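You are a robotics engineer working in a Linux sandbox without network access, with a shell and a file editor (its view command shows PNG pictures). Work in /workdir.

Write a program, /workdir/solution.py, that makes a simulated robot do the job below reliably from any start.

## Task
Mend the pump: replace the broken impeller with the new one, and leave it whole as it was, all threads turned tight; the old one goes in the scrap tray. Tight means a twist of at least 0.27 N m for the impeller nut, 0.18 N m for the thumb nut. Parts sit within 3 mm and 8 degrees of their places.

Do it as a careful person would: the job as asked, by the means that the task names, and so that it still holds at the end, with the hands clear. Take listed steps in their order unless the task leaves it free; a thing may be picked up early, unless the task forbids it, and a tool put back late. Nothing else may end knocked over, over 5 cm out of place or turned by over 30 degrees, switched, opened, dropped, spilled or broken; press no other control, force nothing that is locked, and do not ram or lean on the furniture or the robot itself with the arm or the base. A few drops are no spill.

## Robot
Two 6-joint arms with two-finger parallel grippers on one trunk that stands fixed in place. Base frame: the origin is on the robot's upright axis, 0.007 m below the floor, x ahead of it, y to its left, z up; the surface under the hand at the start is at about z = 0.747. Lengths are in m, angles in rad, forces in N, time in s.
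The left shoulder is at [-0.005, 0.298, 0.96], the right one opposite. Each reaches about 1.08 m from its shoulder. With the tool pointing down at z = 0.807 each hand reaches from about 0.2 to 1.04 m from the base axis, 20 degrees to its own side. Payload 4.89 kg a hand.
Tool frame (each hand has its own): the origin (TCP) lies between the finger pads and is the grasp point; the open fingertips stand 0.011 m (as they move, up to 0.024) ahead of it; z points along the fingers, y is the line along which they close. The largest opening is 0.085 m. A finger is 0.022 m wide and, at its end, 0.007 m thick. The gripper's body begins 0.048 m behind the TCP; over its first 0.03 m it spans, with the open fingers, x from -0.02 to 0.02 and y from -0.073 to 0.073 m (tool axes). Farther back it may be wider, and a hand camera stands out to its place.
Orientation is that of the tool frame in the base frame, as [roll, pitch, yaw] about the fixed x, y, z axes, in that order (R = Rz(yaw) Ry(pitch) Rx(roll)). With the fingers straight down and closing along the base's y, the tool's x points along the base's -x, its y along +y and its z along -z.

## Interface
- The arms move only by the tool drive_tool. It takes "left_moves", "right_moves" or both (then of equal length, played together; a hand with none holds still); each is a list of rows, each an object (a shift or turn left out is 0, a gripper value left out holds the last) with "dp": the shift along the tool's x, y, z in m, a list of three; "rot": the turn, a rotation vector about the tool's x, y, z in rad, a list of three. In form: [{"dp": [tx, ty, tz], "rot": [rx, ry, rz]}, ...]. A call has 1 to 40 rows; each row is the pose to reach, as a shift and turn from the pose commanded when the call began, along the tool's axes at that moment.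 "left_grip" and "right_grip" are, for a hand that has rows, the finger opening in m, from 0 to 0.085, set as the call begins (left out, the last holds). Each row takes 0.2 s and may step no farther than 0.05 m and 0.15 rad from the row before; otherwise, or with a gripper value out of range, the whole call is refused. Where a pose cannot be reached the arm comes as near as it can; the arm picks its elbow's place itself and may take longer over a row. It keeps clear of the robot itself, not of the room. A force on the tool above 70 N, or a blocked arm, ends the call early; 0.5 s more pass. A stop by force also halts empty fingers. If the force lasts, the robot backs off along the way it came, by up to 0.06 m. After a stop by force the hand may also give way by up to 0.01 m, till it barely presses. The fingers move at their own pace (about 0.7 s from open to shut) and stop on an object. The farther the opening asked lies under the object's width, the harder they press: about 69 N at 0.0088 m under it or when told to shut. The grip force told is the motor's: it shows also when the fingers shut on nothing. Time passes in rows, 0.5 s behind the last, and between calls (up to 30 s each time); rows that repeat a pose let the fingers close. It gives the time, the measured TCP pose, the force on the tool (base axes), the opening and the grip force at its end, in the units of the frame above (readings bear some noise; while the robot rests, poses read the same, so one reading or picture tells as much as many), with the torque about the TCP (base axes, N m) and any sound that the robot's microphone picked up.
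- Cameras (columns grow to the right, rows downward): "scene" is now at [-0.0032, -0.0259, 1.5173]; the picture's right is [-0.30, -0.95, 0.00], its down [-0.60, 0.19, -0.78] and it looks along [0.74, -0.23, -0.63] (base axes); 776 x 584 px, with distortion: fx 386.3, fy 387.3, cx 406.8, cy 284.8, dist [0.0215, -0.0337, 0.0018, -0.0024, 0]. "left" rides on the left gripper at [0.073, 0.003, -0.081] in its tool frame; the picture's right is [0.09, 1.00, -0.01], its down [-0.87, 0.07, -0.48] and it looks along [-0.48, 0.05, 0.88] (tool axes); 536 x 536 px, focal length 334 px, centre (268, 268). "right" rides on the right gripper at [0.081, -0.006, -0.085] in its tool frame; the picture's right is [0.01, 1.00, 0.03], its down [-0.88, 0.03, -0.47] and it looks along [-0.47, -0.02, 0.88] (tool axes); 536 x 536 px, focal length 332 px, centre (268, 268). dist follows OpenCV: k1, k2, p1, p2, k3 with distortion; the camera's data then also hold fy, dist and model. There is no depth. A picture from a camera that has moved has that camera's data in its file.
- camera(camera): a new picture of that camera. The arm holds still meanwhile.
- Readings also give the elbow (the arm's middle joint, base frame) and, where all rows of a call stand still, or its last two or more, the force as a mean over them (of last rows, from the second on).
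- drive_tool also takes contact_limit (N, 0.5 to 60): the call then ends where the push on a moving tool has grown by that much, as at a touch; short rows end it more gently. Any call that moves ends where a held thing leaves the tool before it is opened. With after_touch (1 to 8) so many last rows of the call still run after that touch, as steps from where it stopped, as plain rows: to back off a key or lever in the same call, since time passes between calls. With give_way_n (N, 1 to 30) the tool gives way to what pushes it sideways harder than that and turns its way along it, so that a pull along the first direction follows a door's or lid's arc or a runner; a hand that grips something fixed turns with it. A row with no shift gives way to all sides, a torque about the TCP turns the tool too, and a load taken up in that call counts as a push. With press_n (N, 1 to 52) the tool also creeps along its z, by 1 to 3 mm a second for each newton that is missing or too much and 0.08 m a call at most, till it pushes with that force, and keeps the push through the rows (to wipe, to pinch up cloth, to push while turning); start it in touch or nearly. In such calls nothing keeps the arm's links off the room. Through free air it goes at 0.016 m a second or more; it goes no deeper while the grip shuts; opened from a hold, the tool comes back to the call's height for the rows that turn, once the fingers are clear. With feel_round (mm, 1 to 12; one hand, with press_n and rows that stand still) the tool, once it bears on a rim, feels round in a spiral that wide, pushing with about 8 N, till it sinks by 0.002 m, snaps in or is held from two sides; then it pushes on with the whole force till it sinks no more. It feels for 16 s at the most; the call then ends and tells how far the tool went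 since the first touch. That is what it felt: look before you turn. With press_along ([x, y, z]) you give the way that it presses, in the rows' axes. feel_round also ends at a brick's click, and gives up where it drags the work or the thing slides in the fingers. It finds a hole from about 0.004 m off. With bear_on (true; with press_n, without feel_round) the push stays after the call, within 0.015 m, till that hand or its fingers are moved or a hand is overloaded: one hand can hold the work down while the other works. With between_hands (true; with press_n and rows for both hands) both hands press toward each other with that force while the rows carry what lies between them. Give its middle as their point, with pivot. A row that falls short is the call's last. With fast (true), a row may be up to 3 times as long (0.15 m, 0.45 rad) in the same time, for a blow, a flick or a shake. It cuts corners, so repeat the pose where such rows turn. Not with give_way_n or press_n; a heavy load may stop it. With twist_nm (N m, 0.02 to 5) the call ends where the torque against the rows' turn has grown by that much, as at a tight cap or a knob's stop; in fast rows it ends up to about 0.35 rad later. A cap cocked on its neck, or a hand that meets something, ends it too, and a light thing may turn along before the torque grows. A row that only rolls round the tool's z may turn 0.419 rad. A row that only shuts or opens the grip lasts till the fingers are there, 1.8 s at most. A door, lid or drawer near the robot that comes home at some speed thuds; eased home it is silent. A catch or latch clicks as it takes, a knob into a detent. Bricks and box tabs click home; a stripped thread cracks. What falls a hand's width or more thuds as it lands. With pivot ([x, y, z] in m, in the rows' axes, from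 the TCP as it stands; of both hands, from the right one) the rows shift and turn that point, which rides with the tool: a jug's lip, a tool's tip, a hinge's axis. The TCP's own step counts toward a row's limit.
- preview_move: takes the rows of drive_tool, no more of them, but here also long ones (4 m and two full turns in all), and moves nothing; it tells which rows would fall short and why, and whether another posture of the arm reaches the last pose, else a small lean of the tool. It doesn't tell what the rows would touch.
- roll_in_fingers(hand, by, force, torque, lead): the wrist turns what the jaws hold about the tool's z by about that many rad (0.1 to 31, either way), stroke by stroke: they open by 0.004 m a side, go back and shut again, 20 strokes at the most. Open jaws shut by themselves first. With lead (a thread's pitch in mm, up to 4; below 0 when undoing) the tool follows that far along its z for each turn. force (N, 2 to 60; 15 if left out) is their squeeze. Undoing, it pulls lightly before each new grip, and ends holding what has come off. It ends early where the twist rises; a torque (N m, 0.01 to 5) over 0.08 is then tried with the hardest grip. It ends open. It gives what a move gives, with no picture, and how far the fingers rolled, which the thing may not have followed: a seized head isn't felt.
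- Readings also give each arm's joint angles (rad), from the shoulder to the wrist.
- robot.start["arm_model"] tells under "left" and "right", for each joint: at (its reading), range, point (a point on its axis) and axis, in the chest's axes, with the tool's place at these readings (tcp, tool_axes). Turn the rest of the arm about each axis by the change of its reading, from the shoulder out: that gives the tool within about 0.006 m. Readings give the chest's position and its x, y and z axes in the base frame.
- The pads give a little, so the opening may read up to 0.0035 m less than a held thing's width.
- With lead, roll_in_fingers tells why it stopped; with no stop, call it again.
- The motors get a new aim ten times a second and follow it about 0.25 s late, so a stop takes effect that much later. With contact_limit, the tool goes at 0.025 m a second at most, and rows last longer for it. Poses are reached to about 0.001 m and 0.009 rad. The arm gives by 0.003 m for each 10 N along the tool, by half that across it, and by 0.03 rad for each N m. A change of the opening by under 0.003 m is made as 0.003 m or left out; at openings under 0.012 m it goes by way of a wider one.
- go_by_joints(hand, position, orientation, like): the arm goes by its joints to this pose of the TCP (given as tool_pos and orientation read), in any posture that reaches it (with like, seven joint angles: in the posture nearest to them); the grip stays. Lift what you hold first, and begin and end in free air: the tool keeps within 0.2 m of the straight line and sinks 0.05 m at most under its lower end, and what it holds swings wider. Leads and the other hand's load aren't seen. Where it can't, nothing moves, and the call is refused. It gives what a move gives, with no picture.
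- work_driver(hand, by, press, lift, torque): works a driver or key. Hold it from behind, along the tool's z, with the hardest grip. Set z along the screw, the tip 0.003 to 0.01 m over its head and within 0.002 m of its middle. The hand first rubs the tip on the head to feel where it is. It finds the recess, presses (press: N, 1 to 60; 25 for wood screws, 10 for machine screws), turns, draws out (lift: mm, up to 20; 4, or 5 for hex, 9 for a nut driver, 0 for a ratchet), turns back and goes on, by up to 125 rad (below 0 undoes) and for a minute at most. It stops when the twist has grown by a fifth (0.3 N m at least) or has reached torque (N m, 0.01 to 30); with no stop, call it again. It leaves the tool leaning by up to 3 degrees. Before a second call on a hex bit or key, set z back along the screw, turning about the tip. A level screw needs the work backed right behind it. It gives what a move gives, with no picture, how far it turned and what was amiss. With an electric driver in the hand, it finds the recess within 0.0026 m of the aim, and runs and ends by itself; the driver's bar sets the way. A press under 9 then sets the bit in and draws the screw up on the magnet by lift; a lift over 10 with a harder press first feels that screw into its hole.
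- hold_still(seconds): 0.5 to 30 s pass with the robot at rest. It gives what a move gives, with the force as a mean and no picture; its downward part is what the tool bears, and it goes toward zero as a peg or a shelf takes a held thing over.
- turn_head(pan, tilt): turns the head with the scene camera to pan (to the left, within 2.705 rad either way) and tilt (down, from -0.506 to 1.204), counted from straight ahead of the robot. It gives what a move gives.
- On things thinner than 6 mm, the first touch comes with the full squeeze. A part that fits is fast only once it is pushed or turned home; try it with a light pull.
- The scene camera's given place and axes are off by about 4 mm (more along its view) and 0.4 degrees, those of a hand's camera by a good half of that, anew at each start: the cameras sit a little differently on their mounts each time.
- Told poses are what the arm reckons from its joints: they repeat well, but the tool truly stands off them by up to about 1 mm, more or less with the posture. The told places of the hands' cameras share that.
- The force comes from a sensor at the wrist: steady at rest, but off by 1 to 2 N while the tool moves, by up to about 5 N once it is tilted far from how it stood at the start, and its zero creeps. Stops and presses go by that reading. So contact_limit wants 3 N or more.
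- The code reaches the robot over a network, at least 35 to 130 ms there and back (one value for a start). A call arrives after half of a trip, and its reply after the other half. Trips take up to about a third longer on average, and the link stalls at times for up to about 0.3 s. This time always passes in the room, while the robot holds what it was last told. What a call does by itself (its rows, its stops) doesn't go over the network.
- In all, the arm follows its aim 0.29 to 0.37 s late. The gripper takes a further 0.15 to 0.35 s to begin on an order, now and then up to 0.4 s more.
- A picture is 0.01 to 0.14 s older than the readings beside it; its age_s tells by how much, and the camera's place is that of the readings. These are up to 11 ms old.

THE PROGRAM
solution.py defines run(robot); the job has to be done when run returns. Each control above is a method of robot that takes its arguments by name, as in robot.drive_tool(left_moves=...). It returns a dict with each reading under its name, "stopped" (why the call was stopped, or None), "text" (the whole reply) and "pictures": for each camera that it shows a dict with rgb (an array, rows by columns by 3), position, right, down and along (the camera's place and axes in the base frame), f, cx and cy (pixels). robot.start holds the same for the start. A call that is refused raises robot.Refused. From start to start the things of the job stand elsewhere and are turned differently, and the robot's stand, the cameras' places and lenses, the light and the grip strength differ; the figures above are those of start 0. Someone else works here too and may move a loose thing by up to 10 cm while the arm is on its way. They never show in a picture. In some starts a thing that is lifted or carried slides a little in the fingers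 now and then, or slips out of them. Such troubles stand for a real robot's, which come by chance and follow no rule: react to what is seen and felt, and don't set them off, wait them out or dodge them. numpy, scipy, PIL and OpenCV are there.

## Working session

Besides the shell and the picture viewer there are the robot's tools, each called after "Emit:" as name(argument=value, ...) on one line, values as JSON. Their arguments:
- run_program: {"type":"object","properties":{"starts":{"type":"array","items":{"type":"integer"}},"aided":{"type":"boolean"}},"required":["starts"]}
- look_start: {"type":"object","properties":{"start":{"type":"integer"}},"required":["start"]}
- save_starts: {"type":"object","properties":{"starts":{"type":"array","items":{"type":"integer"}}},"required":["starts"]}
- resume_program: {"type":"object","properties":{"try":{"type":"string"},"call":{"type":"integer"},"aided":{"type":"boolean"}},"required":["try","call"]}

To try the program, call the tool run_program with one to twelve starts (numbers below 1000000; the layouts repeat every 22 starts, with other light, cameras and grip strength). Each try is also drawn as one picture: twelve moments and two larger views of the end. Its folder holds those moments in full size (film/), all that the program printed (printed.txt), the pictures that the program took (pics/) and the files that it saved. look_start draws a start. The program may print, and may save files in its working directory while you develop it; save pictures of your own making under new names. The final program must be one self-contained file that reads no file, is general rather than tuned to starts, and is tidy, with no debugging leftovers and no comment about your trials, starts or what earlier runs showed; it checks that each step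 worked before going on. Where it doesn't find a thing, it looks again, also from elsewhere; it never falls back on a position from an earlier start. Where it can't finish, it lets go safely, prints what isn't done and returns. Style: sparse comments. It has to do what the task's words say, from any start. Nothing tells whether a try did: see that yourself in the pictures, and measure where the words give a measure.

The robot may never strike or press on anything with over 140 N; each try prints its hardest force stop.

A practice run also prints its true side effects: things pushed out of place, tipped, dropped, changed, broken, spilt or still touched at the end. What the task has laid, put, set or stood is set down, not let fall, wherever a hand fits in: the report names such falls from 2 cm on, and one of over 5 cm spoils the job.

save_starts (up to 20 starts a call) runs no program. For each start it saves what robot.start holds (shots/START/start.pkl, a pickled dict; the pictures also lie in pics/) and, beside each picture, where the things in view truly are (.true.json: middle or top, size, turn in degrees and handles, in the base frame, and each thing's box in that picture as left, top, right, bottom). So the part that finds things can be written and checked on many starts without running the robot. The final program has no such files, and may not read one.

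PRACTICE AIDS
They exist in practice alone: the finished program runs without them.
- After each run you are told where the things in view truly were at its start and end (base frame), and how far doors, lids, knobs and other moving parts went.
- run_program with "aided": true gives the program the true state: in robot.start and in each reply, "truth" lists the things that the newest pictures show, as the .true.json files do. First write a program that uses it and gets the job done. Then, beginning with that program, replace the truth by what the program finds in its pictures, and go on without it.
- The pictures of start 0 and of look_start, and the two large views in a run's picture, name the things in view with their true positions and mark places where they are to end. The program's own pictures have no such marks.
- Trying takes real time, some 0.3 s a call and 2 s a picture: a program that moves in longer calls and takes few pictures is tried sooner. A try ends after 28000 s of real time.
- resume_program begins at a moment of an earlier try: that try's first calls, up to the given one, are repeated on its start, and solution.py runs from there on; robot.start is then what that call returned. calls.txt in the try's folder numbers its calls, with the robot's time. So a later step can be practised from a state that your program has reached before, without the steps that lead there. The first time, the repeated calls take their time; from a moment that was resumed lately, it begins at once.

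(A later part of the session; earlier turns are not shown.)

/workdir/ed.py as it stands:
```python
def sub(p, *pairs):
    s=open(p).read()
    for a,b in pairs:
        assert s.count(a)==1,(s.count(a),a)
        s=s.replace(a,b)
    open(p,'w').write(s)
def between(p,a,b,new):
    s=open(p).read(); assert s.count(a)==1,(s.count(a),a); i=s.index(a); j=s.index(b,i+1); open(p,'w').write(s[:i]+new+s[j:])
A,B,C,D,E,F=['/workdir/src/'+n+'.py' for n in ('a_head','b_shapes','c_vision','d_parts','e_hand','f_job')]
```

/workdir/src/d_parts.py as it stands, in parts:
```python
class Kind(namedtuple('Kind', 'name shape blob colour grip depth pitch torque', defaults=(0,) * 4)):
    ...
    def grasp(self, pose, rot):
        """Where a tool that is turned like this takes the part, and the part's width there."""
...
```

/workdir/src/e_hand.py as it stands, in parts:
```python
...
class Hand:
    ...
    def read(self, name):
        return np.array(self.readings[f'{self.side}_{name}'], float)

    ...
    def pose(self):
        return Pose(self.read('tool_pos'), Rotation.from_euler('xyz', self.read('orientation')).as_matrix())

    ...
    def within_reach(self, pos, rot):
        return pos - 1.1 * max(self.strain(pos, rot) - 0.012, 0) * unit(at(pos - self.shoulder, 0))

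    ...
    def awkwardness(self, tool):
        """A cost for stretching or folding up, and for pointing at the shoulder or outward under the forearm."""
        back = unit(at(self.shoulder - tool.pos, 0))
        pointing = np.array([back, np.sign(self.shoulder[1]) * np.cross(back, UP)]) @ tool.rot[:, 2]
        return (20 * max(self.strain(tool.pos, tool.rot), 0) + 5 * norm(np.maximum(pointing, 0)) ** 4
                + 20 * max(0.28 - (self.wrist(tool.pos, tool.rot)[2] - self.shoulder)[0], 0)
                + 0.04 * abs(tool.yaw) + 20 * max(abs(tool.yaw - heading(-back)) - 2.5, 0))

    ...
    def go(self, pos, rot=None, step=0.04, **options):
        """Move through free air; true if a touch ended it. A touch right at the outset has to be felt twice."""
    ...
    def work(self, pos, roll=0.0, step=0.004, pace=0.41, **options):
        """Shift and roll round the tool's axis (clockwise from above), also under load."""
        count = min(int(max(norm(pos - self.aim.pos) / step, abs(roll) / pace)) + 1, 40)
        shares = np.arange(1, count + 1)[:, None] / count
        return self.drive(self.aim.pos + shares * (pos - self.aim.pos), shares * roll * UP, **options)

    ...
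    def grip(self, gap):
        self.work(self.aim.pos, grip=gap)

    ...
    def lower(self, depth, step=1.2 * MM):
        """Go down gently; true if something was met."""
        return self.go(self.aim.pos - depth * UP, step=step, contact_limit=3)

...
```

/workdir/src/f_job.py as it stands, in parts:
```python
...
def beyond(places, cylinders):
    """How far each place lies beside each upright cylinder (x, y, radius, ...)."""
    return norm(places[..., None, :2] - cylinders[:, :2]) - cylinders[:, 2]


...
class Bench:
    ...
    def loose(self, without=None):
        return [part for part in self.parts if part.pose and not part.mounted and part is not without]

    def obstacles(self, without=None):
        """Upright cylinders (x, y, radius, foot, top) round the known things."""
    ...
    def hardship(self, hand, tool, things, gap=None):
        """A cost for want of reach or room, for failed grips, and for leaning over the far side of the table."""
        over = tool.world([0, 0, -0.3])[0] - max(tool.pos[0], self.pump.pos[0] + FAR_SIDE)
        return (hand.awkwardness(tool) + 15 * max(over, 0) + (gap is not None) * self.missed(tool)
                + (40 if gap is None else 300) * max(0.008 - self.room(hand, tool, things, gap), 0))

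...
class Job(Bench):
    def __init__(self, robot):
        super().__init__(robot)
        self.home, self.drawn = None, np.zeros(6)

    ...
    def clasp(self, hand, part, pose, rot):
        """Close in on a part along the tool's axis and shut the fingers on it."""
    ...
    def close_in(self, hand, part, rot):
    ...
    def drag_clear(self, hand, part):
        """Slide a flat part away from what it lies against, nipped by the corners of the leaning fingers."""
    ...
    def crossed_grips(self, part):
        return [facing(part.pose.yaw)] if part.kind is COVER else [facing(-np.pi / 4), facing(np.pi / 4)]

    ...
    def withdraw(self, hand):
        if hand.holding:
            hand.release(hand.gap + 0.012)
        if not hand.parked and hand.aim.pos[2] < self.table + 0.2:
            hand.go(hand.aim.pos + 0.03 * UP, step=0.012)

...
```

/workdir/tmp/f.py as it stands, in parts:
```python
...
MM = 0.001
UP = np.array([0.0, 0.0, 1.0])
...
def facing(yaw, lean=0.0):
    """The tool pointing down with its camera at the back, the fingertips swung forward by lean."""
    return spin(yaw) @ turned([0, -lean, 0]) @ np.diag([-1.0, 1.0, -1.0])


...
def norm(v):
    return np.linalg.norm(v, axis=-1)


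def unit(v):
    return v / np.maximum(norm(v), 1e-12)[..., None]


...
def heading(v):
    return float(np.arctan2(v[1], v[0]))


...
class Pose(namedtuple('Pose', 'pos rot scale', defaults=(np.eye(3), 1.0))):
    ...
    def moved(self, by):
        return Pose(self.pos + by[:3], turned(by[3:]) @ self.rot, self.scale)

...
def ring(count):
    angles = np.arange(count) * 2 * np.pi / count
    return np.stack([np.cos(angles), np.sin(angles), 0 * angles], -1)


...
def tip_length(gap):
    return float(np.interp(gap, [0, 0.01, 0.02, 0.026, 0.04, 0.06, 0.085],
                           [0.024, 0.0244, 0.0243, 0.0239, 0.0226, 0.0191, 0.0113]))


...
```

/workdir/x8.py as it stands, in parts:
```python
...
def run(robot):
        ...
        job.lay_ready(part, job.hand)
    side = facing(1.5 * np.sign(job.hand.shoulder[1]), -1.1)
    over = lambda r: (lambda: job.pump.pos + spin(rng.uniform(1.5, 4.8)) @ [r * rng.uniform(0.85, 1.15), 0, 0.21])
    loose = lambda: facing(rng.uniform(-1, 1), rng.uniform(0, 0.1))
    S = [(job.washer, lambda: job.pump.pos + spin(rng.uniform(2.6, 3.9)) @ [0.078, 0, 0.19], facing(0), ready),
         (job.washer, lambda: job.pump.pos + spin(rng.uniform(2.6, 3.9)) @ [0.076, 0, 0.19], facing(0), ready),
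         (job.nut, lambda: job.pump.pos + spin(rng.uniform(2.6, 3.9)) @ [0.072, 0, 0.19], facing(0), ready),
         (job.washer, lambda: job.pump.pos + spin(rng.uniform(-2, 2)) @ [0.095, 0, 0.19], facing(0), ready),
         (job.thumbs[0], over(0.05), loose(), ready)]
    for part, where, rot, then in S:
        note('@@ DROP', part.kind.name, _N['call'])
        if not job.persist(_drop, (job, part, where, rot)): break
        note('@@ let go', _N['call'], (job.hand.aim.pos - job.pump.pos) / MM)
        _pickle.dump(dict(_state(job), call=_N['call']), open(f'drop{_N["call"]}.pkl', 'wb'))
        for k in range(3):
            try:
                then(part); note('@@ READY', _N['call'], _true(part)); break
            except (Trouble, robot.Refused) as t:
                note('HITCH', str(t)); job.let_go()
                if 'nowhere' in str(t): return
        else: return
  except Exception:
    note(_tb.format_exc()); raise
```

```bash
cd /workdir && ls x*.py; cat src/z_dev.py; cat build.py; ls runs/034_start72/*.pkl | grep drop; ls runs/034_start80/*.pkl | grep drop
```

```text
x1.py
x2.py
x3.py
x4.py
x5.py
x6.py
x7.py
x8.py


import time as _time, pickle as _pickle, sys as _sys, base64 as _b64, traceback as _tb
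_T0 = _time.time(); _N = {'call': 0, 'view': 0}; _LAST = {}
def _f(a):
    if isinstance(a, (list, tuple)): return '[' + ','.join(_f(x) for x in a) + ']'
    if isinstance(a, np.ndarray): return _f(a.tolist())
    if isinstance(a, float): return f'{a:.3f}' if abs(a) < 1.05 else f'{a:.2f}' if abs(a) < 10 else f'{a:.1f}'
    return str(a)
def note(*a):
    with open('log.txt', 'a') as f: print('#', *[_f(x) for x in a], file=f)
def trace(h, o):
    names = [fr.name for fr in _tb.extract_stack()[-5:-2]]
    r = h.readings; e = np.round((h.pose.pos - h.aim.pos) * 1e4).astype(int)
    with open('log.txt', 'a') as f:
        print(f"{_N['call']} {_time.time()-_T0:.0f}s t={r['time']} {'.'.join(names[-3:])} {h.side[0]} p={r[h.side+'_tool_pos']} e={e.tolist()} z={np.round(h.pose.rot[:2,2]*1000).astype(int).tolist()} roll={h.roll:.2f} F={r[h.side+'_ft_force']} Tz={r[h.side+'_ft_torque'][2]} g={h.gap} gf={r[h.side+'_grasp_force']}".replace(', ', ','), file=f)
        for l in r['text'].split('\n'):
            if not l.startswith(('left_', 'right_', 'time', 'chest', 'head', 'stops so far')) and 'joints allow' not in l: print('      >', l[:240], file=f)
def keep(view, hand=None):
    _N['view'] += 1
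    pic = dict(_LAST['pic']); pic['rgb'] = None
    _pickle.dump(dict(pic=pic, call=_N['call'], truth=_LAST.get('truth'), **(dict(p=view.tool.pos, R=view.tool.rot, gap=view.gap, fix=hand.fix, load=hand.load and hand.load.kind.name, held=hand.held and tuple(hand.held)) if hand else {})), open(f"v{_N['call']:04d}.pkl", 'wb'))
    note('view', _N['call'], hand.side if hand else 'scene')
def _state(job):
    P = lambda p: p and tuple(p)
    return dict(done=job.done, table=job.table, pump=P(job.pump), rim=job.rim, home=P(job.home), head=job.head, hand=job.hands.index(job.hand), model=job.hands[0].readings['arm_model'],
                parts=[(p.mounted, P(p.pose), p.dropped) for p in job.parts], hands=[(P(h.aim), h.fix, h.parked, h.sense) for h in job.hands])
def checkpoint(job, steps):
    job.done = len(job.steps()) - len(steps)
    note('=== DONE', job.done, job.steps()[job.done - 1][0], 'call', _N['call'], f'{_time.time()-_T0:.0f}s')
    _pickle.dump(dict(_state(job), call=_N['call']), open(f'state{job.done}.pkl', 'wb'))
    return job.done >= STOP
def restore(job):
    if STATE:
        s = _pickle.loads(_b64.b64decode(STATE)); P = lambda p: p and Pose(*p)
        job.done, job.table, job.pump, job.rim, job.home, job.head, job.hand = s['done'], s['table'], P(s['pump']), (s['rim'] if 'rim' in s else s['tray'] + np.array([[.055,.07,0],[-.055,.07,0],[-.055,-.07,0],[.055,-.07,0]])), P(s['home']), s['head'], job.hands[s['hand']]
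        for p, (m, q, d) in zip(job.parts, s['parts']): p.mounted, p.pose, p.dropped = m, P(q), d
        for h, (a, f, k, n) in zip(job.hands, s['hands']): h.aim, h.fix, h.parked, h.sense = P(a), f, k, n
    return job
class _Spy:
    def __init__(s, robot):
        s._r, s.Refused, s.start = robot, robot.Refused, robot.start
        if STATE:
            st = _pickle.loads(_b64.b64decode(STATE)); _N['call'] = st['call']
            s.start = dict(s.hold_still(seconds=0.5), arm_model=st['model'])
    def __getattr__(s, name):
        def call(**kw):
            _N['call'] += 1
            r = getattr(s._r, name)(**kw)
            if name == 'camera': _LAST.update(pic=r['pictures'][kw['camera']], truth=r.get('truth'))
            return r
        return call
_run = run
def run(robot):
    try: _run(_Spy(robot))
    except Exception:
        note(_tb.format_exc()); raise
import glob, sys, base64, argparse
a = argparse.ArgumentParser(); a.add_argument('--final', action='store_true'); a.add_argument('--stop', type=int, default=99); a.add_argument('--state'); a.add_argument('--extra'); a.add_argument('--out', default='solution.py')
a = a.parse_args()
s = ''.join(open(f).read() for f in sorted(glob.glob('/workdir/src/[a-y]_*.py')))
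if a.final: s = ''.join(l for l in s.splitlines(True) if '#DBG' not in l)
else:
    s += f"\nSTOP = {a.stop}\nSTATE = {base64.b64encode(open(a.state,'rb').read()) if a.state else None!r}\n" + open('/workdir/src/z_dev.py').read()
    if a.extra: s += open(a.extra).read()
compile(s, 'solution.py', 'exec'); open('/workdir/' + a.out, 'w').write(s); print(len(s.splitlines()), 'lines')
runs/034_start72/drop277.pkl
runs/034_start72/drop325.pkl
runs/034_start72/drop375.pkl
runs/034_start72/drop431.pkl
runs/034_start80/drop245.pkl
runs/034_start80/drop313.pkl
runs/034_start80/drop429.pkl
```

```bash
cd /workdir && python3 build.py --extra x8.py
```

```text
1681 lines
```

Emit:
run_program(starts=[72,77,80,84,85,88], aided=true)

```text
start 72: the program ran to its end; ended at 916 s after 514 calls; force stops 0; side effects: none; picture: runs/035_start72/film.png
truly, at the start (base frame, m): spare sump pump middle [0.759, -0.121, 0.819], turned -100.0 degrees; new impeller middle [0.719, -0.348, 0.756], turned -6.0 degrees; intake cover middle [0.75, -0.12, 0.875], turned -100.0 degrees; impeller nut middle [0.75, -0.12, 0.888], turned -100.0 degrees; thumb nut middle [0.761, -0.063, 0.884], turned 95.0 degrees; thumb nut middle [0.74, -0.176, 0.884], turned 120.0 degrees; scrap top [0.844, 0.173, 0.75], turned -93.0 degrees; sump pump leaflet middle [0.911, -0.403, 0.877], turned -102.0 degrees
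truly, at the end (base frame, m): spare sump pump middle [0.76, -0.123, 0.819], turned -98.0 degrees; new impeller middle [0.719, -0.348, 0.756], turned -6.0 degrees; impeller washer middle [0.831, -0.048, 0.747], turned -145.0 degrees; intake cover middle [0.501, -0.287, 0.771], turned -101.0 degrees; impeller nut middle [0.465, -0.008, 0.751], turned -69.0 degrees; thumb nut middle [0.539, -0.119, 0.754], turned 81.0 degrees; thumb nut middle [0.582, -0.18, 0.754], turned 113.0 degrees; broken impeller middle [0.751, -0.122, 0.87], turned -98.0 degrees; scrap top [0.844, 0.173, 0.75], turned -93.0 degrees; scrap tray middle [0.844, 0.173, 0.759], turned -93.0 degrees; sump pump leaflet middle [0.911, -0.403, 0.877], turned -102.0 degrees

start 77: the program ran to its end; ended at 647 s after 377 calls; force stops 0; side effects: sp body is still touched; picture: runs/035_start77/film.png
truly, at the start (base frame, m): spare sump pump middle [0.658, -0.206, 0.818], turned -102.0 degrees; new impeller middle [0.615, -0.441, 0.75], turned -18.0 degrees; intake cover middle [0.649, -0.204, 0.877], turned -102.0 degrees; impeller nut middle [0.649, -0.204, 0.893], turned 135.0 degrees; thumb nut middle [0.661, -0.143, 0.885], turned -102.0 degrees; thumb nut middle [0.636, -0.264, 0.886], turned 8.0 degrees; scrap top [0.765, 0.02, 0.742], turned -72.0 degrees; sump pump leaflet middle [0.842, -0.519, 0.87], turned -111.0 degrees
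truly, at the end (base frame, m): spare sump pump middle [0.658, -0.206, 0.818], turned -102.0 degrees; impeller washer middle [0.59, -0.251, 0.74], turned -51.0 degrees; intake cover middle [0.442, -0.415, 0.765], turned -109.0 degrees; impeller nut middle [0.529, -0.318, 0.745], turned -140.0 degrees; thumb nut middle [0.441, -0.205, 0.748], turned -93.0 degrees; thumb nut middle [0.442, -0.28, 0.748], turned 32.0 degrees; broken impeller middle [0.649, -0.203, 0.871], turned -100.0 degrees; scrap top [0.765, 0.02, 0.742], turned -72.0 degrees; scrap tray middle [0.765, 0.02, 0.751], turned -72.0 degrees; sump pump leaflet middle [0.842, -0.519, 0.87], turned -111.0 degrees
Hitch: the fingers did not get down to the washer.

start 80: the program ran to its end; ended at 1260 s after 666 calls; force stops 0; side effects: sp thumb0 on the floor; picture: runs/035_start80/film.png
truly, at the start (base frame, m): spare sump pump middle [0.704, -0.061, 0.813], turned -88.0 degrees; new impeller middle [0.74, -0.252, 0.747], turned -82.0 degrees; intake cover middle [0.694, -0.062, 0.87], turned -88.0 degrees; impeller nut middle [0.694, -0.062, 0.884], turned -88.0 degrees; thumb nut middle [0.692, -0.001, 0.879], turned -4.0 degrees; thumb nut middle [0.696, -0.122, 0.88], turned -132.0 degrees; scrap top [0.759, 0.218, 0.74], turned -118.0 degrees; scrap tray middle [0.759, 0.218, 0.749], turned -118.0 degrees
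truly, at the end (base frame, m):

start 84: the program ran to its end; ended at 697 s after 393 calls; force stops 0; side effects: the hand isn't clear of sp body; picture: runs/035_start84/film.png
truly, at the start (base frame, m): spare sump pump middle [0.715, -0.058, 0.814], turned -85.0 degrees; new impeller middle [0.753, -0.286, 0.749], turned 4.0 degrees; intake cover middle [0.706, -0.059, 0.871], turned -85.0 degrees; impeller nut middle [0.706, -0.059, 0.885], turned 44.0 degrees; thumb nut middle [0.701, 0.0, 0.88], turned -133.0 degrees; thumb nut middle [0.711, -0.118, 0.88], turned 180.0 degrees; scrap top [0.735, 0.186, 0.743], turned -69.0 degrees; scrap tray middle [0.735, 0.186, 0.752], turned -69.0 degrees; sump pump leaflet middle [0.98, -0.286, 0.869], turned -75.0 degrees
truly, at the end (base frame, m): spare sump pump middle [0.716, -0.058, 0.814], turned -85.0 degrees; new impeller middle [0.753, -0.286, 0.749], turned 4.0 degrees; impeller washer middle [0.649, -0.098, 0.74], turned 45.0 degrees; intake cover middle [0.553, -0.223, 0.764], turned -91.0 degrees; impeller nut middle [0.448, -0.195, 0.745], turned 22.0 degrees; thumb nut middle [0.496, -0.06, 0.747], turned -130.0 degrees; thumb nut middle [0.455, -0.121, 0.747], turned -139.0 degrees; broken impeller middle [0.707, -0.059, 0.865], turned -85.0 degrees; scrap top [0.735, 0.186, 0.743], turned -69.0 degrees; scrap tray middle [0.735, 0.186, 0.752], turned -69.0 degrees; sump pump leaflet middle [0.98, -0.286, 0.869], turned -75.0 degrees

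start 85: the program ran to its end; ended at 707 s after 395 calls; force stops 0; side effects: sp body is still touched; picture: runs/035_start85/film.png
truly, at the start (base frame, m): spare sump pump middle [0.788, 0.046, 0.825], turned -76.0 degrees; new impeller middle [0.849, -0.192, 0.76], turned 24.0 degrees; intake cover middle [0.779, 0.043, 0.883], turned -76.0 degrees; thumb nut middle [0.765, 0.101, 0.891], turned -76.0 degrees; thumb nut middle [0.793, -0.015, 0.892], turned 91.0 degrees; scrap top [0.771, 0.337, 0.754], turned -100.0 degrees; scrap tray middle [0.771, 0.337, 0.763], turned -100.0 degrees
truly, at the end (base frame, m): spare sump pump middle [0.791, 0.047, 0.825], turned -75.0 degrees; new impeller middle [0.849, -0.192, 0.76], turned 24.0 degrees; impeller washer middle [0.706, 0.054, 0.751], turned 49.0 degrees; intake cover middle [0.59, 0.232, 0.775], turned -71.0 degrees; impeller nut middle [0.617, 0.099, 0.755], turned -123.0 degrees; thumb nut middle [0.569, 0.042, 0.758], turned -89.0 degrees; thumb nut middle [0.536, 0.108, 0.758], turned 139.0 degrees; broken impeller middle [0.782, 0.044, 0.877], turned -81.0 degrees; scrap tray middle [0.771, 0.337, 0.763], turned -100.0 degrees; sump pump leaflet middle [1.033, -0.217, 0.879], turned -76.0 degrees

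start 88: the program ran to its end; ended at 1024 s after 584 calls; force stops 0; side effects: none; picture: runs/035_start88/film.png
truly, at the start (base frame, m): spare sump pump middle [0.795, -0.295, 0.826], turned -104.0 degrees; new impeller middle [0.74, -0.519, 0.758], turned -9.0 degrees; intake cover middle [0.785, -0.293, 0.886], turned -104.0 degrees; thumb nut middle [0.8, -0.233, 0.896], turned 110.0 degrees; thumb nut middle [0.77, -0.353, 0.894], turned -104.0 degrees; scrap top [0.921, -0.007, 0.751], turned -109.0 degrees
truly, at the end (base frame, m): spare sump pump middle [0.797, -0.297, 0.826], turned -103.0 degrees; impeller washer middle [0.632, -0.243, 0.748], turned -140.0 degrees; intake cover middle [0.611, -0.432, 0.773], turned -109.0 degrees; impeller nut middle [0.518, -0.253, 0.753], turned 18.0 degrees; thumb nut middle [0.58, -0.294, 0.756], turned -2.0 degrees; thumb nut middle [0.516, -0.336, 0.756], turned -97.0 degrees; broken impeller middle [0.787, -0.295, 0.88], turned -103.0 degrees; scrap top [0.921, -0.007, 0.751], turned -109.0 degrees
```

```bash
cd /workdir; python3 dr.py '035_*' | cut -c1-500; for s in 77 84 85; do echo == $s; grep -E "drag_clear.clasp.go|clasp.grip|HITCH" runs/035_start$s/log.txt | tail -12 | sed -E 's/ [0-9]+s t=[0-9.]+//' | cut -c1-170; done
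```

```text
== 035_start72

washer 258: 262[0,95,97|0,0,-0] thud269 279[0,100,106|0,1,0] 284[1,94,94|0,1,-2] way(8.7,0.0,0.00,0.00) 304[0,91,88|0,0,-2] READY
washer 304: 310[0,92,89|0,0,-1] thud317 327[0,100,106|180,0,-3] 332[0,92,91|180,0,-1] way(0.1,-0.3,0.00,0.00) 354[4,92,90] READY
impeller nut 354: 360[0,98,107] thud370 379[0,97,105] 384[0,96,104] way(0.9,-0.3,0.38,0.38) 407[0,98,107] READY
washer 407: 412[0,92,90] thud419 431[0,98,102|0,1,-0] 436[0,97,99|0,1,-0] way(5.8,-2.1,0.00,0.00) <448 the fingers missed the washer> 461[0,96,98|0,1,-2] way(7.1,-2.1,0.00,0.00) 479[0,93,91|0,1,0] 485[0,87,81|0,0,-1] way(1.0,-2.1,0.00,0.00) <491 the fingers missed the washer> 504[0,86,80|0,0,0] way(2.0,-2.1,0.00,0.00) <513 the fingers missed the washer>
== 035_start77

washer 235: 239[0,94,95|0,1,-1] thud250 260[0,100,106|0,0,1] 265[180,97,101|0,0,-1] way(7.6,0.0,0.00,0.00) 283[0,95,97|0,0,-1] READY
washer 283: 289[0,96,99|0,1,-2] <291 the fingers did not get down to the washer> 296[0,98,102|0,0,-0] thud304 314[4,99,104|0,1,-0] 319[0,94,95|0,1,0] way(10.0,0.3,0.00,0.00) <329 the fingers did not get down to the washer> 343[0,93,93|0,0,-1] way(10.0,0.3,0.00,0.00) <354 the fingers missed the washer> 368[0,89,85|0,1,-1] way(10.2,0.3,0.00,0.00) <376 the fingers did not get down to the washer>
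== 035_start80

washer 241: 245[0,97,100|0,0,0] thud253 263[0,100,106] 268[0,97,101] way(0.0,0.0,0.00,0.00) 290[0,96,99] READY
washer 290: 296[0,97,100] thud304 314[0,100,106|180,1,-1] 319[179,92,90|180,1,0] way(10.7,0.0,0.00,0.00) 339[0,95,96|180,1,-0] READY
impeller nut 339: 345[0,99,109|0,1,1] thud354 363[0,99,108|0,1,-0] 368[0,98,108|0,0,0] way(1.6,0.0,0.38,0.38) 391[0,98,106|0,0,1] READY
washer 391: 397[0,95,95|180,0,1] thud406 416[0,99,105|180,1,-0] 421[180,98,102|180,1,1] way(9.3,-1.3,0.00,0.00) 438[0,94,93] READY
thumb nut 438: 444[0,92,99] thud451 thud452 thud453 460[17,48,0] 464[108,76,55] 468[46,54,0] 477[45,0,0] 482[106,61,0] 487[109,55,0] 495[134,44,0] 500[45,0,0] 505[88,49,0] 513[45,0,0] 518[71,65,0] 523[97,75,0] 528[69,57,0] 533[73,66,0] 537[30,75,61] 541[63,70,37] 545[26,59,0] 549[128,82,78] 553[106,70,40] way(2.4,0.8,0.00,0.00) 573[76,75,49] 578[31,59,0] 583[45,0,0] 590[94,58,0] 595[45,0,0] 600[45,0,0] 607[151,60,0] 612[45,0,0] 617[45,0,0] 624[39,52,0] 629[45,0,0] 634[45,0,0] 639[45,0,0] 644[45,
== 035_start84

washer 243: 247[0,93,93|0,1,-1] thud255 265[0,99,105|0,2,-4] 270[0,86,80|0,2,-3] way(2.6,0.0,0.00,0.00) <279 the fingers missed the washer> 291[0,90,87|0,1,-2] way(3.1,-0.3,0.00,0.00) 306[0,94,94|0,1,-2] READY
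washer 306: 312[0,91,89|0,0,-2] thud320 330[0,100,107|0,1,-3] 335[0,95,98|0,0,-1] way(11.2,0.0,0.00,0.00) <345 the fingers did not get down to the washer> 359[0,96,99|0,1,-2] way(11.0,0.0,0.00,0.00) <367 the fingers did not get down to the washer> 381[0,97,102|0,1,-1] way(11.1,0.0,0.00,0.00) <392 the fingers did not get down to the washer>
== 035_start85

washer 260: 264[0,93,93|0,1,-1] thud272 282[0,100,106|0,1,-3] 287[0,98,102|0,0,-0] way(8.0,0.0,0.00,0.00) 304[46,25,0|0,28,-2] 309[0,100,104|0,1,-1] 314[0,93,93|0,1,-2] READY
washer 314: 320[0,92,90|0,1,-1] thud328 338[0,99,104|0,2,-5] 343[0,93,94|0,1,-1] way(10.7,0.0,0.00,0.00) <351 the fingers did not get down to the washer> 364[0,93,92|0,1,1] way(10.6,0.0,0.00,0.00) <375 the fingers did not get down to the washer> 387[0,95,96|0,1,0] way(10.8,0.0,0.00,0.00) <394 the fingers did not get down to the washer>
== 035_start88

washer 252: 256[0,91,88|0,0,-1] thud266 276[0,100,106] 281[178,89,84] way(5.7,0.0,0.00,0.00) 299[0,85,76|180,0,-1] READY
washer 299: 305[0,88,84|180,1,0] thud313 323[0,100,106|180,1,-2] 328[179,87,81|180,1,-1] way(10.2,0.0,0.00,0.00) 345[0,94,95|180,0,-1] way(0.0,0.0,0.00,0.00) 364[0,91,88|180,1,-0] READY
impeller nut 364: 370[0,97,105|0,0,-1] thud381 390[174,90,123] 395[177,83,113] way(2.1,1.9,0.50,-1.00) 417[16,100,102|0,3,-2] 422[0,97,104|0,0,-0] READY
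washer 422: 428[0,90,86|180,1,0] thud438 450[0,78,63|0,1,-1] 456[0,86,79|0,0,-1] way(10.6,1.8,0.00,0.00) 476[0,92,90|0,1,-3] way(0.0,1.0,0.00,0.00) 496[0,92,90|0,0,-1] READY
thumb nut 496: 502[0,94,103|0,1,-0] 523[9,82,77|90,2,6] 528[91,88,99|90,0,3] way(0.7,-1.1,0.38,-1.00) 551[91,89,79|90,2,1] 556[91,91,97|90,0,4] way(0.6,1.2,0.38,-1.00) 579[2,99,113|0,1,0] 584[1,94,102|0,1,0] READY
== 77
# HITCH the fingers did not get down to the washer
299 clasp.grip.work r p=[0.5202,-0.2709,0.762] e=[-3,0,9] z=[0,-2] roll=0.03 F=[-0.3,0.2,2.7] Tz=-0.02 g=0.0256 gf=45.2
325 drag_clear.clasp.go r p=[0.5837,-0.2514,0.7735] e=[-6,-3,0] z=[338,193] roll=-0.52 F=[-0.2,-0.1,-1.3] Tz=0.05 g=0.0344 gf=0.1
329 drag_clear.clasp.go r p=[0.5873,-0.25,0.7656] e=[2,-6,-1] z=[339,190] roll=-0.51 F=[0.1,0.2,-0.8] Tz=0.06 g=0.034 gf=0.0
# HITCH the fingers did not get down to the washer
349 drag_clear.clasp.go r p=[0.5836,-0.2511,0.7736] e=[-5,-2,1] z=[338,195] roll=-0.52 F=[0.2,0.1,-1.1] Tz=0.05 g=0.034 gf=0.0
353 drag_clear.clasp.go r p=[0.5869,-0.249,0.7643] e=[-5,-1,-2] z=[339,194] roll=-0.51 F=[-1.1,-0.9,-0.8] Tz=0.07 g=0.0344 gf=0.1
354 clasp.grip.work r p=[0.5854,-0.2493,0.7673] e=[0,0,0] z=[340,192] roll=-0.51 F=[-0.9,-0.1,0.4] Tz=0.03 g=0.0184 gf=0.1
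# HITCH the fingers missed the washer
375 drag_clear.clasp.go r p=[0.5768,-0.2731,0.7689] e=[-2,-2,-4] z=[424,728] roll=1.81 F=[-1.0,-2.0,-1.6] Tz=0.14 g=0.0344 gf=0.1
376 drag_clear.clasp.go r p=[0.5835,-0.2617,0.7611] e=[1,1,1] z=[424,728] roll=1.86 F=[-0.3,-2.0,-1.9] Tz=0.22 g=0.0344 gf=0.0
# HITCH the fingers did not get down to the washer
== 84
341 drag_clear.clasp.go r p=[0.6445,-0.1007,0.7744] e=[-6,-5,1] z=[340,189] roll=-0.24 F=[-1.2,-1.3,-0.7] Tz=0.06 g=0.0333 gf=0.3
344 drag_clear.clasp.go r p=[0.645,-0.0995,0.7724] e=[-5,4,-1] z=[339,197] roll=-0.25 F=[-0.7,-0.9,-1.5] Tz=0.04 g=0.0333 gf=0.2
345 drag_clear.clasp.go r p=[0.6452,-0.0996,0.7721] e=[-4,2,-1] z=[339,197] roll=-0.25 F=[-0.7,-1.4,-1.9] Tz=0.07 g=0.0333 gf=0.1
# HITCH the fingers did not get down to the washer
365 drag_clear.clasp.go r p=[0.6446,-0.1004,0.774] e=[-1,-2,-3] z=[335,191] roll=-0.24 F=[-0.1,-0.7,-0.5] Tz=0.03 g=0.0333 gf=0.1
366 drag_clear.clasp.go r p=[0.6453,-0.1005,0.773] e=[2,-4,0] z=[336,194] roll=-0.24 F=[0.3,-1.1,-1.3] Tz=0.07 g=0.0333 gf=0.0
367 drag_clear.clasp.go r p=[0.6454,-0.1001,0.7725] e=[1,-1,0] z=[336,194] roll=-0.24 F=[-0.1,-1.3,-0.4] Tz=0.05 g=0.0333 gf=0.1
# HITCH the fingers did not get down to the washer
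387 drag_clear.clasp.go r p=[0.6445,-0.0999,0.7744] e=[-4,3,1] z=[335,200] roll=-0.24 F=[-0.8,-2.0,-1.6] Tz=0.08 g=0.0333 gf=0.1
391 drag_clear.clasp.go r p=[0.6451,-0.1002,0.7728] e=[-2,-2,-1] z=[341,189] roll=-0.24 F=[0.0,-1.5,-1.6] Tz=0.1 g=0.0333 gf=0.2
392 drag_clear.clasp.go r p=[0.6451,-0.1003,0.7727] e=[-2,-3,-2] z=[342,195] roll=-0.24 F=[-0.3,-1.7,-1.7] Tz=0.11 g=0.0333 gf=0.1
# HITCH the fingers did not get down to the washer
== 85
323 clasp.grip.work l p=[0.5902,-0.0046,0.7729] e=[1,-3,9] z=[-2,-2] roll=-0.48 F=[0.3,1.3,2.8] Tz=-0.02 g=0.0239 gf=40.8
349 drag_clear.clasp.go l p=[0.6981,0.0546,0.7835] e=[-1,-1,-2] z=[564,-5] roll=-0.34 F=[-3.0,1.3,1.1] Tz=-0.1 g=0.0331 gf=0.1
350 drag_clear.clasp.go l p=[0.6981,0.0545,0.7832] e=[-2,-2,-2] z=[564,-5] roll=-0.34 F=[-2.5,0.5,0.7] Tz=-0.05 g=0.0331 gf=0.0
351 drag_clear.clasp.go l p=[0.698,0.0543,0.7831] e=[-3,-4,-2] z=[563,-4] roll=-0.35 F=[-1.7,1.2,0.9] Tz=-0.1 g=0.0331 gf=0.0
# HITCH the fingers did not get down to the washer
370 drag_clear.clasp.go l p=[0.7032,0.0541,0.7829] e=[-12,0,-4] z=[186,49] roll=-0.62 F=[-6.7,0.1,2.6] Tz=-0.2 g=0.0331 gf=0.2
374 drag_clear.clasp.go l p=[0.7035,0.0536,0.782] e=[-5,-4,-1] z=[192,58] roll=-0.62 F=[-0.2,0.8,-0.1] Tz=-0.05 g=0.0331 gf=0.0
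375 drag_clear.clasp.go l p=[0.7035,0.0534,0.7811] e=[-7,-7,-2] z=[194,58] roll=-0.63 F=[0.1,0.4,-0.5] Tz=-0.03 g=0.0331 gf=0.1
# HITCH the fingers did not get down to the washer
393 drag_clear.clasp.go l p=[0.6978,0.0544,0.7837] e=[-1,-2,0] z=[568,2] roll=-0.34 F=[-1.6,1.2,0.6] Tz=-0.1 g=0.0331 gf=0.0
394 drag_clear.clasp.go l p=[0.7029,0.0541,0.7754] e=[-4,-4,-3] z=[568,2] roll=-0.34 F=[-2.2,1.0,0.6] Tz=-0.09 g=0.0331 gf=0.0
# HITCH the fingers did not get down to the washer
```

```bash
cd /workdir && sed -n '/def drag_clear/,/def crossed/p' src_028/f_job.py; grep -l "drag_clear.lower\|drag_clear.work" runs/0[23]*/log.txt | while read f; do echo "== $f"; grep -E "drag_clear.(lower|work)|cand washer" $f | sed -E 's/ [0-9]+s t=[0-9.]+//; s/\[\[.*\]\] //' | grep -A1 -B1 "drag_clear" | cut -c1-130 | head -14; done 2>/dev/null | head -90
```

```text
    def drag_clear(self, hand, part):
        """Slide a flat part away from what it lies against, with the fingertips on it."""
        things, ways = self.obstacles(part), []
        for way in ring(24):
            rot = facing(heading(-way), 0.4)
            tool = Pose(part.pose.pos + 0.008 * way - rot @ [0.011, 0, tip_length(0)], rot)
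            space = min(beyond(part.pose.pos + 0.05 * way, things).min(), 0.06)
            ways.append((self.hardship(hand, tool, things, 0) - 30 * space, way, tool))
        _, way, tool = min(ways, key=lambda option: option[0])
        self.travel(hand, tool.pos - 0.04 * tool.rot[:, 2], tool.rot, 0.004)
        hand.go(tool.pos + 0.008 * UP, tool.rot, step=0.004, contact_limit=5)
        hand.lower(0.012)
        hand.work(hand.aim.pos + 0.05 * way, step=0.003, press_n=4)
        hand.go(hand.aim.pos + 0.03 * UP, step=0.01)
        part.pose = part.pose.moved([*0.05 * way, 0, 0, 0])

    def crossed_grips(self, part):
== runs/027_start63/log.txt
#   cand washer [960.1,12.1,748.1] [0.017,0.016,-1.000]
485 drag_clear.lower.go l p=[0.9559,0.0195,0.7788] e=[1,0,0] z=[196,-337] roll=0.79 F=[0.1,1.1,1.6] Tz=-0.05 g=0.0 gf=20.2
486 move_into_open.drag_clear.work l p=[0.9327,0.0601,0.7787] e=[0,0,0] z=[203,-340] roll=0.83 F=[1.8,-1.1,8.4] Tz=-0.07 g=0.0 gf=
#   cand washer [937.2,54.2,750.6] [0.000,0.000,1.000]
497 drag_clear.lower.go l p=[0.9378,0.0606,0.7793] e=[1,0,0] z=[1,-390] roll=1.41 F=[0.6,0.7,-0.5] Tz=-0.04 g=0.0046 gf=0.0
498 move_into_open.drag_clear.work l p=[0.9387,0.1075,0.7786] e=[0,0,0] z=[6,-394] roll=1.47 F=[0.2,-1.4,7.1] Tz=0.0 g=0.0 gf=56.3
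#   cand washer [939.2,99.1,747.9] [0.000,0.000,1.000]
511 drag_clear.lower.go l p=[0.9348,0.1059,0.7791] e=[3,0,0] z=[195,-340] roll=0.89 F=[0.2,0.5,1.0] Tz=-0.03 g=0.0046 gf=0.6
512 move_into_open.drag_clear.work l p=[0.9114,0.1459,0.7785] e=[0,0,0] z=[202,-338] roll=0.94 F=[2.2,-1.7,8.8] Tz=-0.08 g=0.0 gf=
#   cand washer [913.7,139.1,747.1] [0.000,0.000,1.000]
== runs/032_start71/log.txt
#   cand washer [735.8,-92.8,742.6] [0.000,0.000,1.000]
402 drag_clear.lower.go r p=[0.7314,-0.0969,0.7712] e=[0,1,0] z=[275,276] roll=-0.56 F=[0.4,1.7,2.0] Tz=0.03 g=0.0031 gf=0.1
403 move_into_open.drag_clear.work r p=[0.7005,-0.1289,0.7681] e=[0,0,0] z=[282,281] roll=-0.60 F=[4.7,7.7,12.2] Tz=-0.03 g=0.0031
#   cand washer [734.3,-95.1,741.8] [0.000,0.000,1.000]
#   cand washer [734.0,-95.6,742.0] [0.000,0.000,1.000]
421 drag_clear.lower.go r p=[0.7289,-0.1003,0.7713] e=[-2,1,0] z=[276,272] roll=-0.55 F=[0.0,2.4,1.4] Tz=-0.04 g=0.0039 gf=0.3
422 move_into_open.drag_clear.work r p=[0.6982,-0.1328,0.7683] e=[0,0,0] z=[279,283] roll=-0.61 F=[3.9,6.2,11.6] Tz=-0.01 g=0.0039
#   cand washer [732.7,-96.8,742.6] [0.000,0.000,1.000]
#   cand washer [733.5,-96.3,741.2] [0.000,0.000,1.000]
440 drag_clear.lower.go r p=[0.7274,-0.1018,0.7711] e=[-4,0,0] z=[273,277] roll=-0.56 F=[0.2,1.8,1.9] Tz=0.0 g=0.0 gf=12.4
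441 move_into_open.drag_clear.work r p=[0.6965,-0.1337,0.7681] e=[0,0,0] z=[280,279] roll=-0.61 F=[4.5,6.5,10.8] Tz=-0.03 g=0.0039
#   cand washer [732.4,-97.5,741.4] [0.000,0.000,1.000]
#   cand washer [732.7,-97.1,741.0] [0.000,0.000,1.000]
459 drag_clear.lower.go r p=[0.7271,-0.1031,0.7712] e=[-1,-2,0] z=[277,276] roll=-0.56 F=[0.2,1.7,1.5] Tz=0.0 g=0.0044 gf=0.4
== runs/032_start73/log.txt
#   cand washer [700.4,-220.4,731.5] [0.000,0.000,1.000]
700 drag_clear.lower.go r p=[0.6965,-0.227,0.7617] e=[1,-3,0] z=[193,334] roll=-1.05 F=[1.3,-0.6,0.6] Tz=0.06 g=0.0036 gf=0.4
701 move_into_open.drag_clear.work r p=[0.6733,-0.2674,0.761] e=[0,0,0] z=[202,338] roll=-1.13 F=[2.9,1.7,10.8] Tz=0.06 g=0.0 gf=4
#   cand washer [676.6,-260.6,732.7] [0.000,0.000,1.000]
--
#   cand washer [750.0,-101.8,731.6] [0.006,0.041,0.999]
818 drag_clear.lower.go r p=[0.7448,-0.0964,0.7617] e=[0,2,0] z=[277,-278] roll=1.14 F=[-0.3,-0.2,0.9] Tz=0.0 g=0.0 gf=7.3
819 move_into_open.drag_clear.work r p=[0.7125,-0.0633,0.761] e=[0,0,0] z=[284,-279] roll=1.20 F=[1.5,-1.2,9.5] Tz=0.0 g=0.0 gf=49
#   cand washer [718.9,-69.0,732.8] [0.000,0.000,1.000]
== runs/032_start74/log.txt
#   cand washer [590.2,-201.5,739.1] [0.000,0.000,1.000]
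379 drag_clear.lower.go r p=[0.5823,-0.204,0.7695] e=[1,-1,0] z=[376,103] roll=-0.13 F=[0.1,0.7,-0.6] Tz=-0.05 g=0.0043 gf=0.7
380 move_into_open.drag_clear.work r p=[0.5375,-0.2158,0.769] e=[0,0,0] z=[379,109] roll=-0.14 F=[3.1,1.2,10.6] Tz=-0.02 g=0.0 gf=
#   cand washer [544.5,-214.8,740.3] [0.000,0.000,1.000]
== runs/032_start75/log.txt
#   cand washer [703.5,-71.3,731.4] [0.000,0.000,1.000]
419 drag_clear.lower.go r p=[0.6958,-0.0665,0.7623] e=[-1,2,0] z=[334,-196] roll=0.92 F=[0.7,0.4,1.1] Tz=-0.04 g=0.0 gf=7.6
420 move_into_open.drag_clear.work r p=[0.6551,-0.0432,0.7621] e=[0,0,0] z=[342,-192] roll=0.98 F=[3.1,-0.5,8.7] Tz=-0.06 g=0.0 gf
#   cand washer [662.9,-47.1,734.9] [0.000,0.000,1.000]
== runs/033_start71/log.txt
#   cand washer [688.7,-29.7,742.7] [0.000,0.000,1.000]
436 move_into_open.drag_clear.work r p=[0.627,-0.0299,0.7688] e=[3,-2,2] z=[435,-1] roll=0.44 F=[1.2,-0.1,1.2] Tz=0.06 g=0.0229 gf
#   cand washer [630.1,-29.6,741.5] [0.000,0.000,1.000]
--
#   cand washer [882.1,-62.5,743.4] [0.000,0.000,1.000]
622 move_into_open.drag_clear.work r p=[0.8814,-0.1248,0.7681] e=[-4,1,-2] z=[1,433] roll=-1.50 F=[-0.7,3.6,1.3] Tz=0.01 g=0.0231 
#   cand washer [880.7,-122.2,742.2] [0.000,0.000,1.000]
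== runs/033_start77/log.txt
#   cand washer [602.6,-125.6,738.2] [0.000,0.000,1.000]
422 move_into_open.drag_clear.work r p=[0.5418,-0.1096,0.7646] e=[0,-2,-1] z=[417,-113] roll=0.67 F=[0.3,0.6,-0.8] Tz=-0.01 g=0.02
#   cand washer [545.9,-110.3,737.8] [0.000,0.000,1.000]
--
#   cand washer [661.3,-292.4,737.2] [0.000,0.000,1.000]
540 move_into_open.drag_clear.work r p=[0.6932,-0.3482,0.7645] e=[1,-3,-1] z=[-222,376] roll=-2.37 F=[-0.1,-3.0,-0.8] Tz=-0.07 g=0
#   cand washer [689.7,-345.0,739.7] [0.000,0.000,1.000]
== runs/033_start80/log.txt
#   cand washer [616.6,-73.1,736.3] [-0.022,0.001,-1.000]
422 move_into_open.drag_clear.work r p=[0.5549,-0.0738,0.763] e=[8,-8,2] z=[434,0] roll=0.43 F=[1.8,0.2,-0.3] Tz=-0.04 g=0.0236 gf
#   cand washer [557.1,-73.5,736.5] [0.000,0.000,1.000]
--
#   cand washer [715.7,-153.8,736.4] [0.000,0.000,1.000]
570 move_into_open.drag_clear.work r p=[0.7195,-0.167,0.7657] e=[0,0,0] z=[-104,427] roll=-1.83 F=[-0.5,0.7,3.3] Tz=-0.05 g=0.0163
#   cand washer [725.5,-156.4,736.7] [0.000,0.000,1.000]
#   cand washer [725.8,-157.0,736.5] [0.000,0.000,1.000]
591 move_into_open.drag_clear.work r p=[0.726,-0.2193,0.7627] e=[3,6,0] z=[0,437] roll=-1.63 F=[0.4,1.4,1.5] Tz=-0.03 g=0.0236 gf=
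#   cand washer [725.8,-215.5,736.1] [0.000,0.000,1.000]
== runs/033_start81/log.txt
#   cand washer [827.1,152.1,731.9] [-0.024,-0.023,0.999]
487 move_into_open.drag_clear.work l p=[0.8419,0.1226,0.7616] e=[-158,255,-3] z=[-215,375] roll=-2.43 F=[1.1,-0.7,-0.8] Tz=-0.01 g
#   cand washer [841.2,125.4,736.2] [0.000,0.000,1.000]
#   cand washer [841.1,125.5,736.2] [0.000,0.000,1.000]
518 move_into_open.drag_clear.work l p=[0.8486,0.0913,0.7616] e=[-87,264,-2] z=[-111,418] roll=-2.22 F=[0.8,-0.5,-0.4] Tz=-0.01 g=
#   cand washer [847.0,93.5,735.8] [0.000,0.000,1.000]
== runs/033_start83/log.txt
#   cand washer [642.2,-181.8,747.9] [0.033,-0.009,-0.999]
431 move_into_open.drag_clear.work r p=[0.5879,-0.2135,0.7754] e=[5,-1,2] z=[375,217] roll=-0.44 F=[0.9,0.0,0.7] Tz=0.02 g=0.0232 
#   cand washer [590.2,-212.1,748.7] [0.000,0.000,1.000]
== runs/034_start72/log.txt
#   cand washer [676.9,-105.8,744.3] [0.000,0.000,1.000]
300 move_into_open.drag_clear.work r p=[0.6181,-0.0904,0.7726] e=[3,-2,3] z=[419,-113] roll=0.64 F=[1.0,0.3,-0.3] Tz=-0.07 g=0.022
#   cand washer [618.8,-89.8,744.7] [0.000,0.000,1.000]
--
#   cand washer [678.2,-85.6,745.4] [0.000,0.000,1.000]
```

```bash
cd /workdir && python3 - <<'E'
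from ed import *
between(F,"    def drag_clear(","    def crossed_grips(",'''    def drag_clear(self, hand, part):
        """Slide a flat part into the open under the leaning fingertips or, if it stayed, nipped by their corners."""
        def tool(way):
            rot = facing(heading(-way), 0.42)
            on_rim = part.pose.pos + 0.008 * unit(way) - rot @ [0.011, 0, tip_length(0)]
            return Pose(part.kind.grasp(part.pose, rot)[0] if nip else on_rim, rot)

        def cost(way):
            space, end = min(beyond(part.pose.pos + way, things).min(), 0.06), tool(way).moved([*way, 0, 0, 0])
            return self.hardship(hand, tool(way), things, 0.034 * nip) + hand.awkwardness(end) - 30 * space

        things, nip = self.obstacles(part), self.pressed is not None and norm(part.pose.pos - self.pressed) < 0.02
        way, self.pressed = min(0.06 * ring(24), key=cost), None if nip else part.pose.pos
        pos, rot, _ = tool(way)
        self.close_in(hand, part, rot)
        if nip:
            self.clasp(hand, part, part.pose, rot)
            hand.work(hand.within_reach(hand.aim.pos + way + MM * UP, rot))
        else:
            hand.grip(0.004)
            hand.go(pos + 0.008 * UP, rot, step=0.004, contact_limit=5)
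            hand.lower(0.012)
            hand.work(hand.within_reach(hand.aim.pos + way, rot), step=0.003, press_n=4)
        part.pose = part.pose.moved([*way, 0, 0, 0])
        self.withdraw(hand)

''')
sub(F,("self.home, self.drawn = None, np.zeros(6)","self.home, self.drawn, self.pressed = None, np.zeros(6), None"))
s=open('x8.py').read().replace("for k in range(3):","for k in range(5):").replace(""",
         (job.thumbs[0], over(0.05), loose(), ready)]""","]")
open('x8.py','w').write(s)
E
python3 build.py --extra x8.py
```

```text
1689 lines
```

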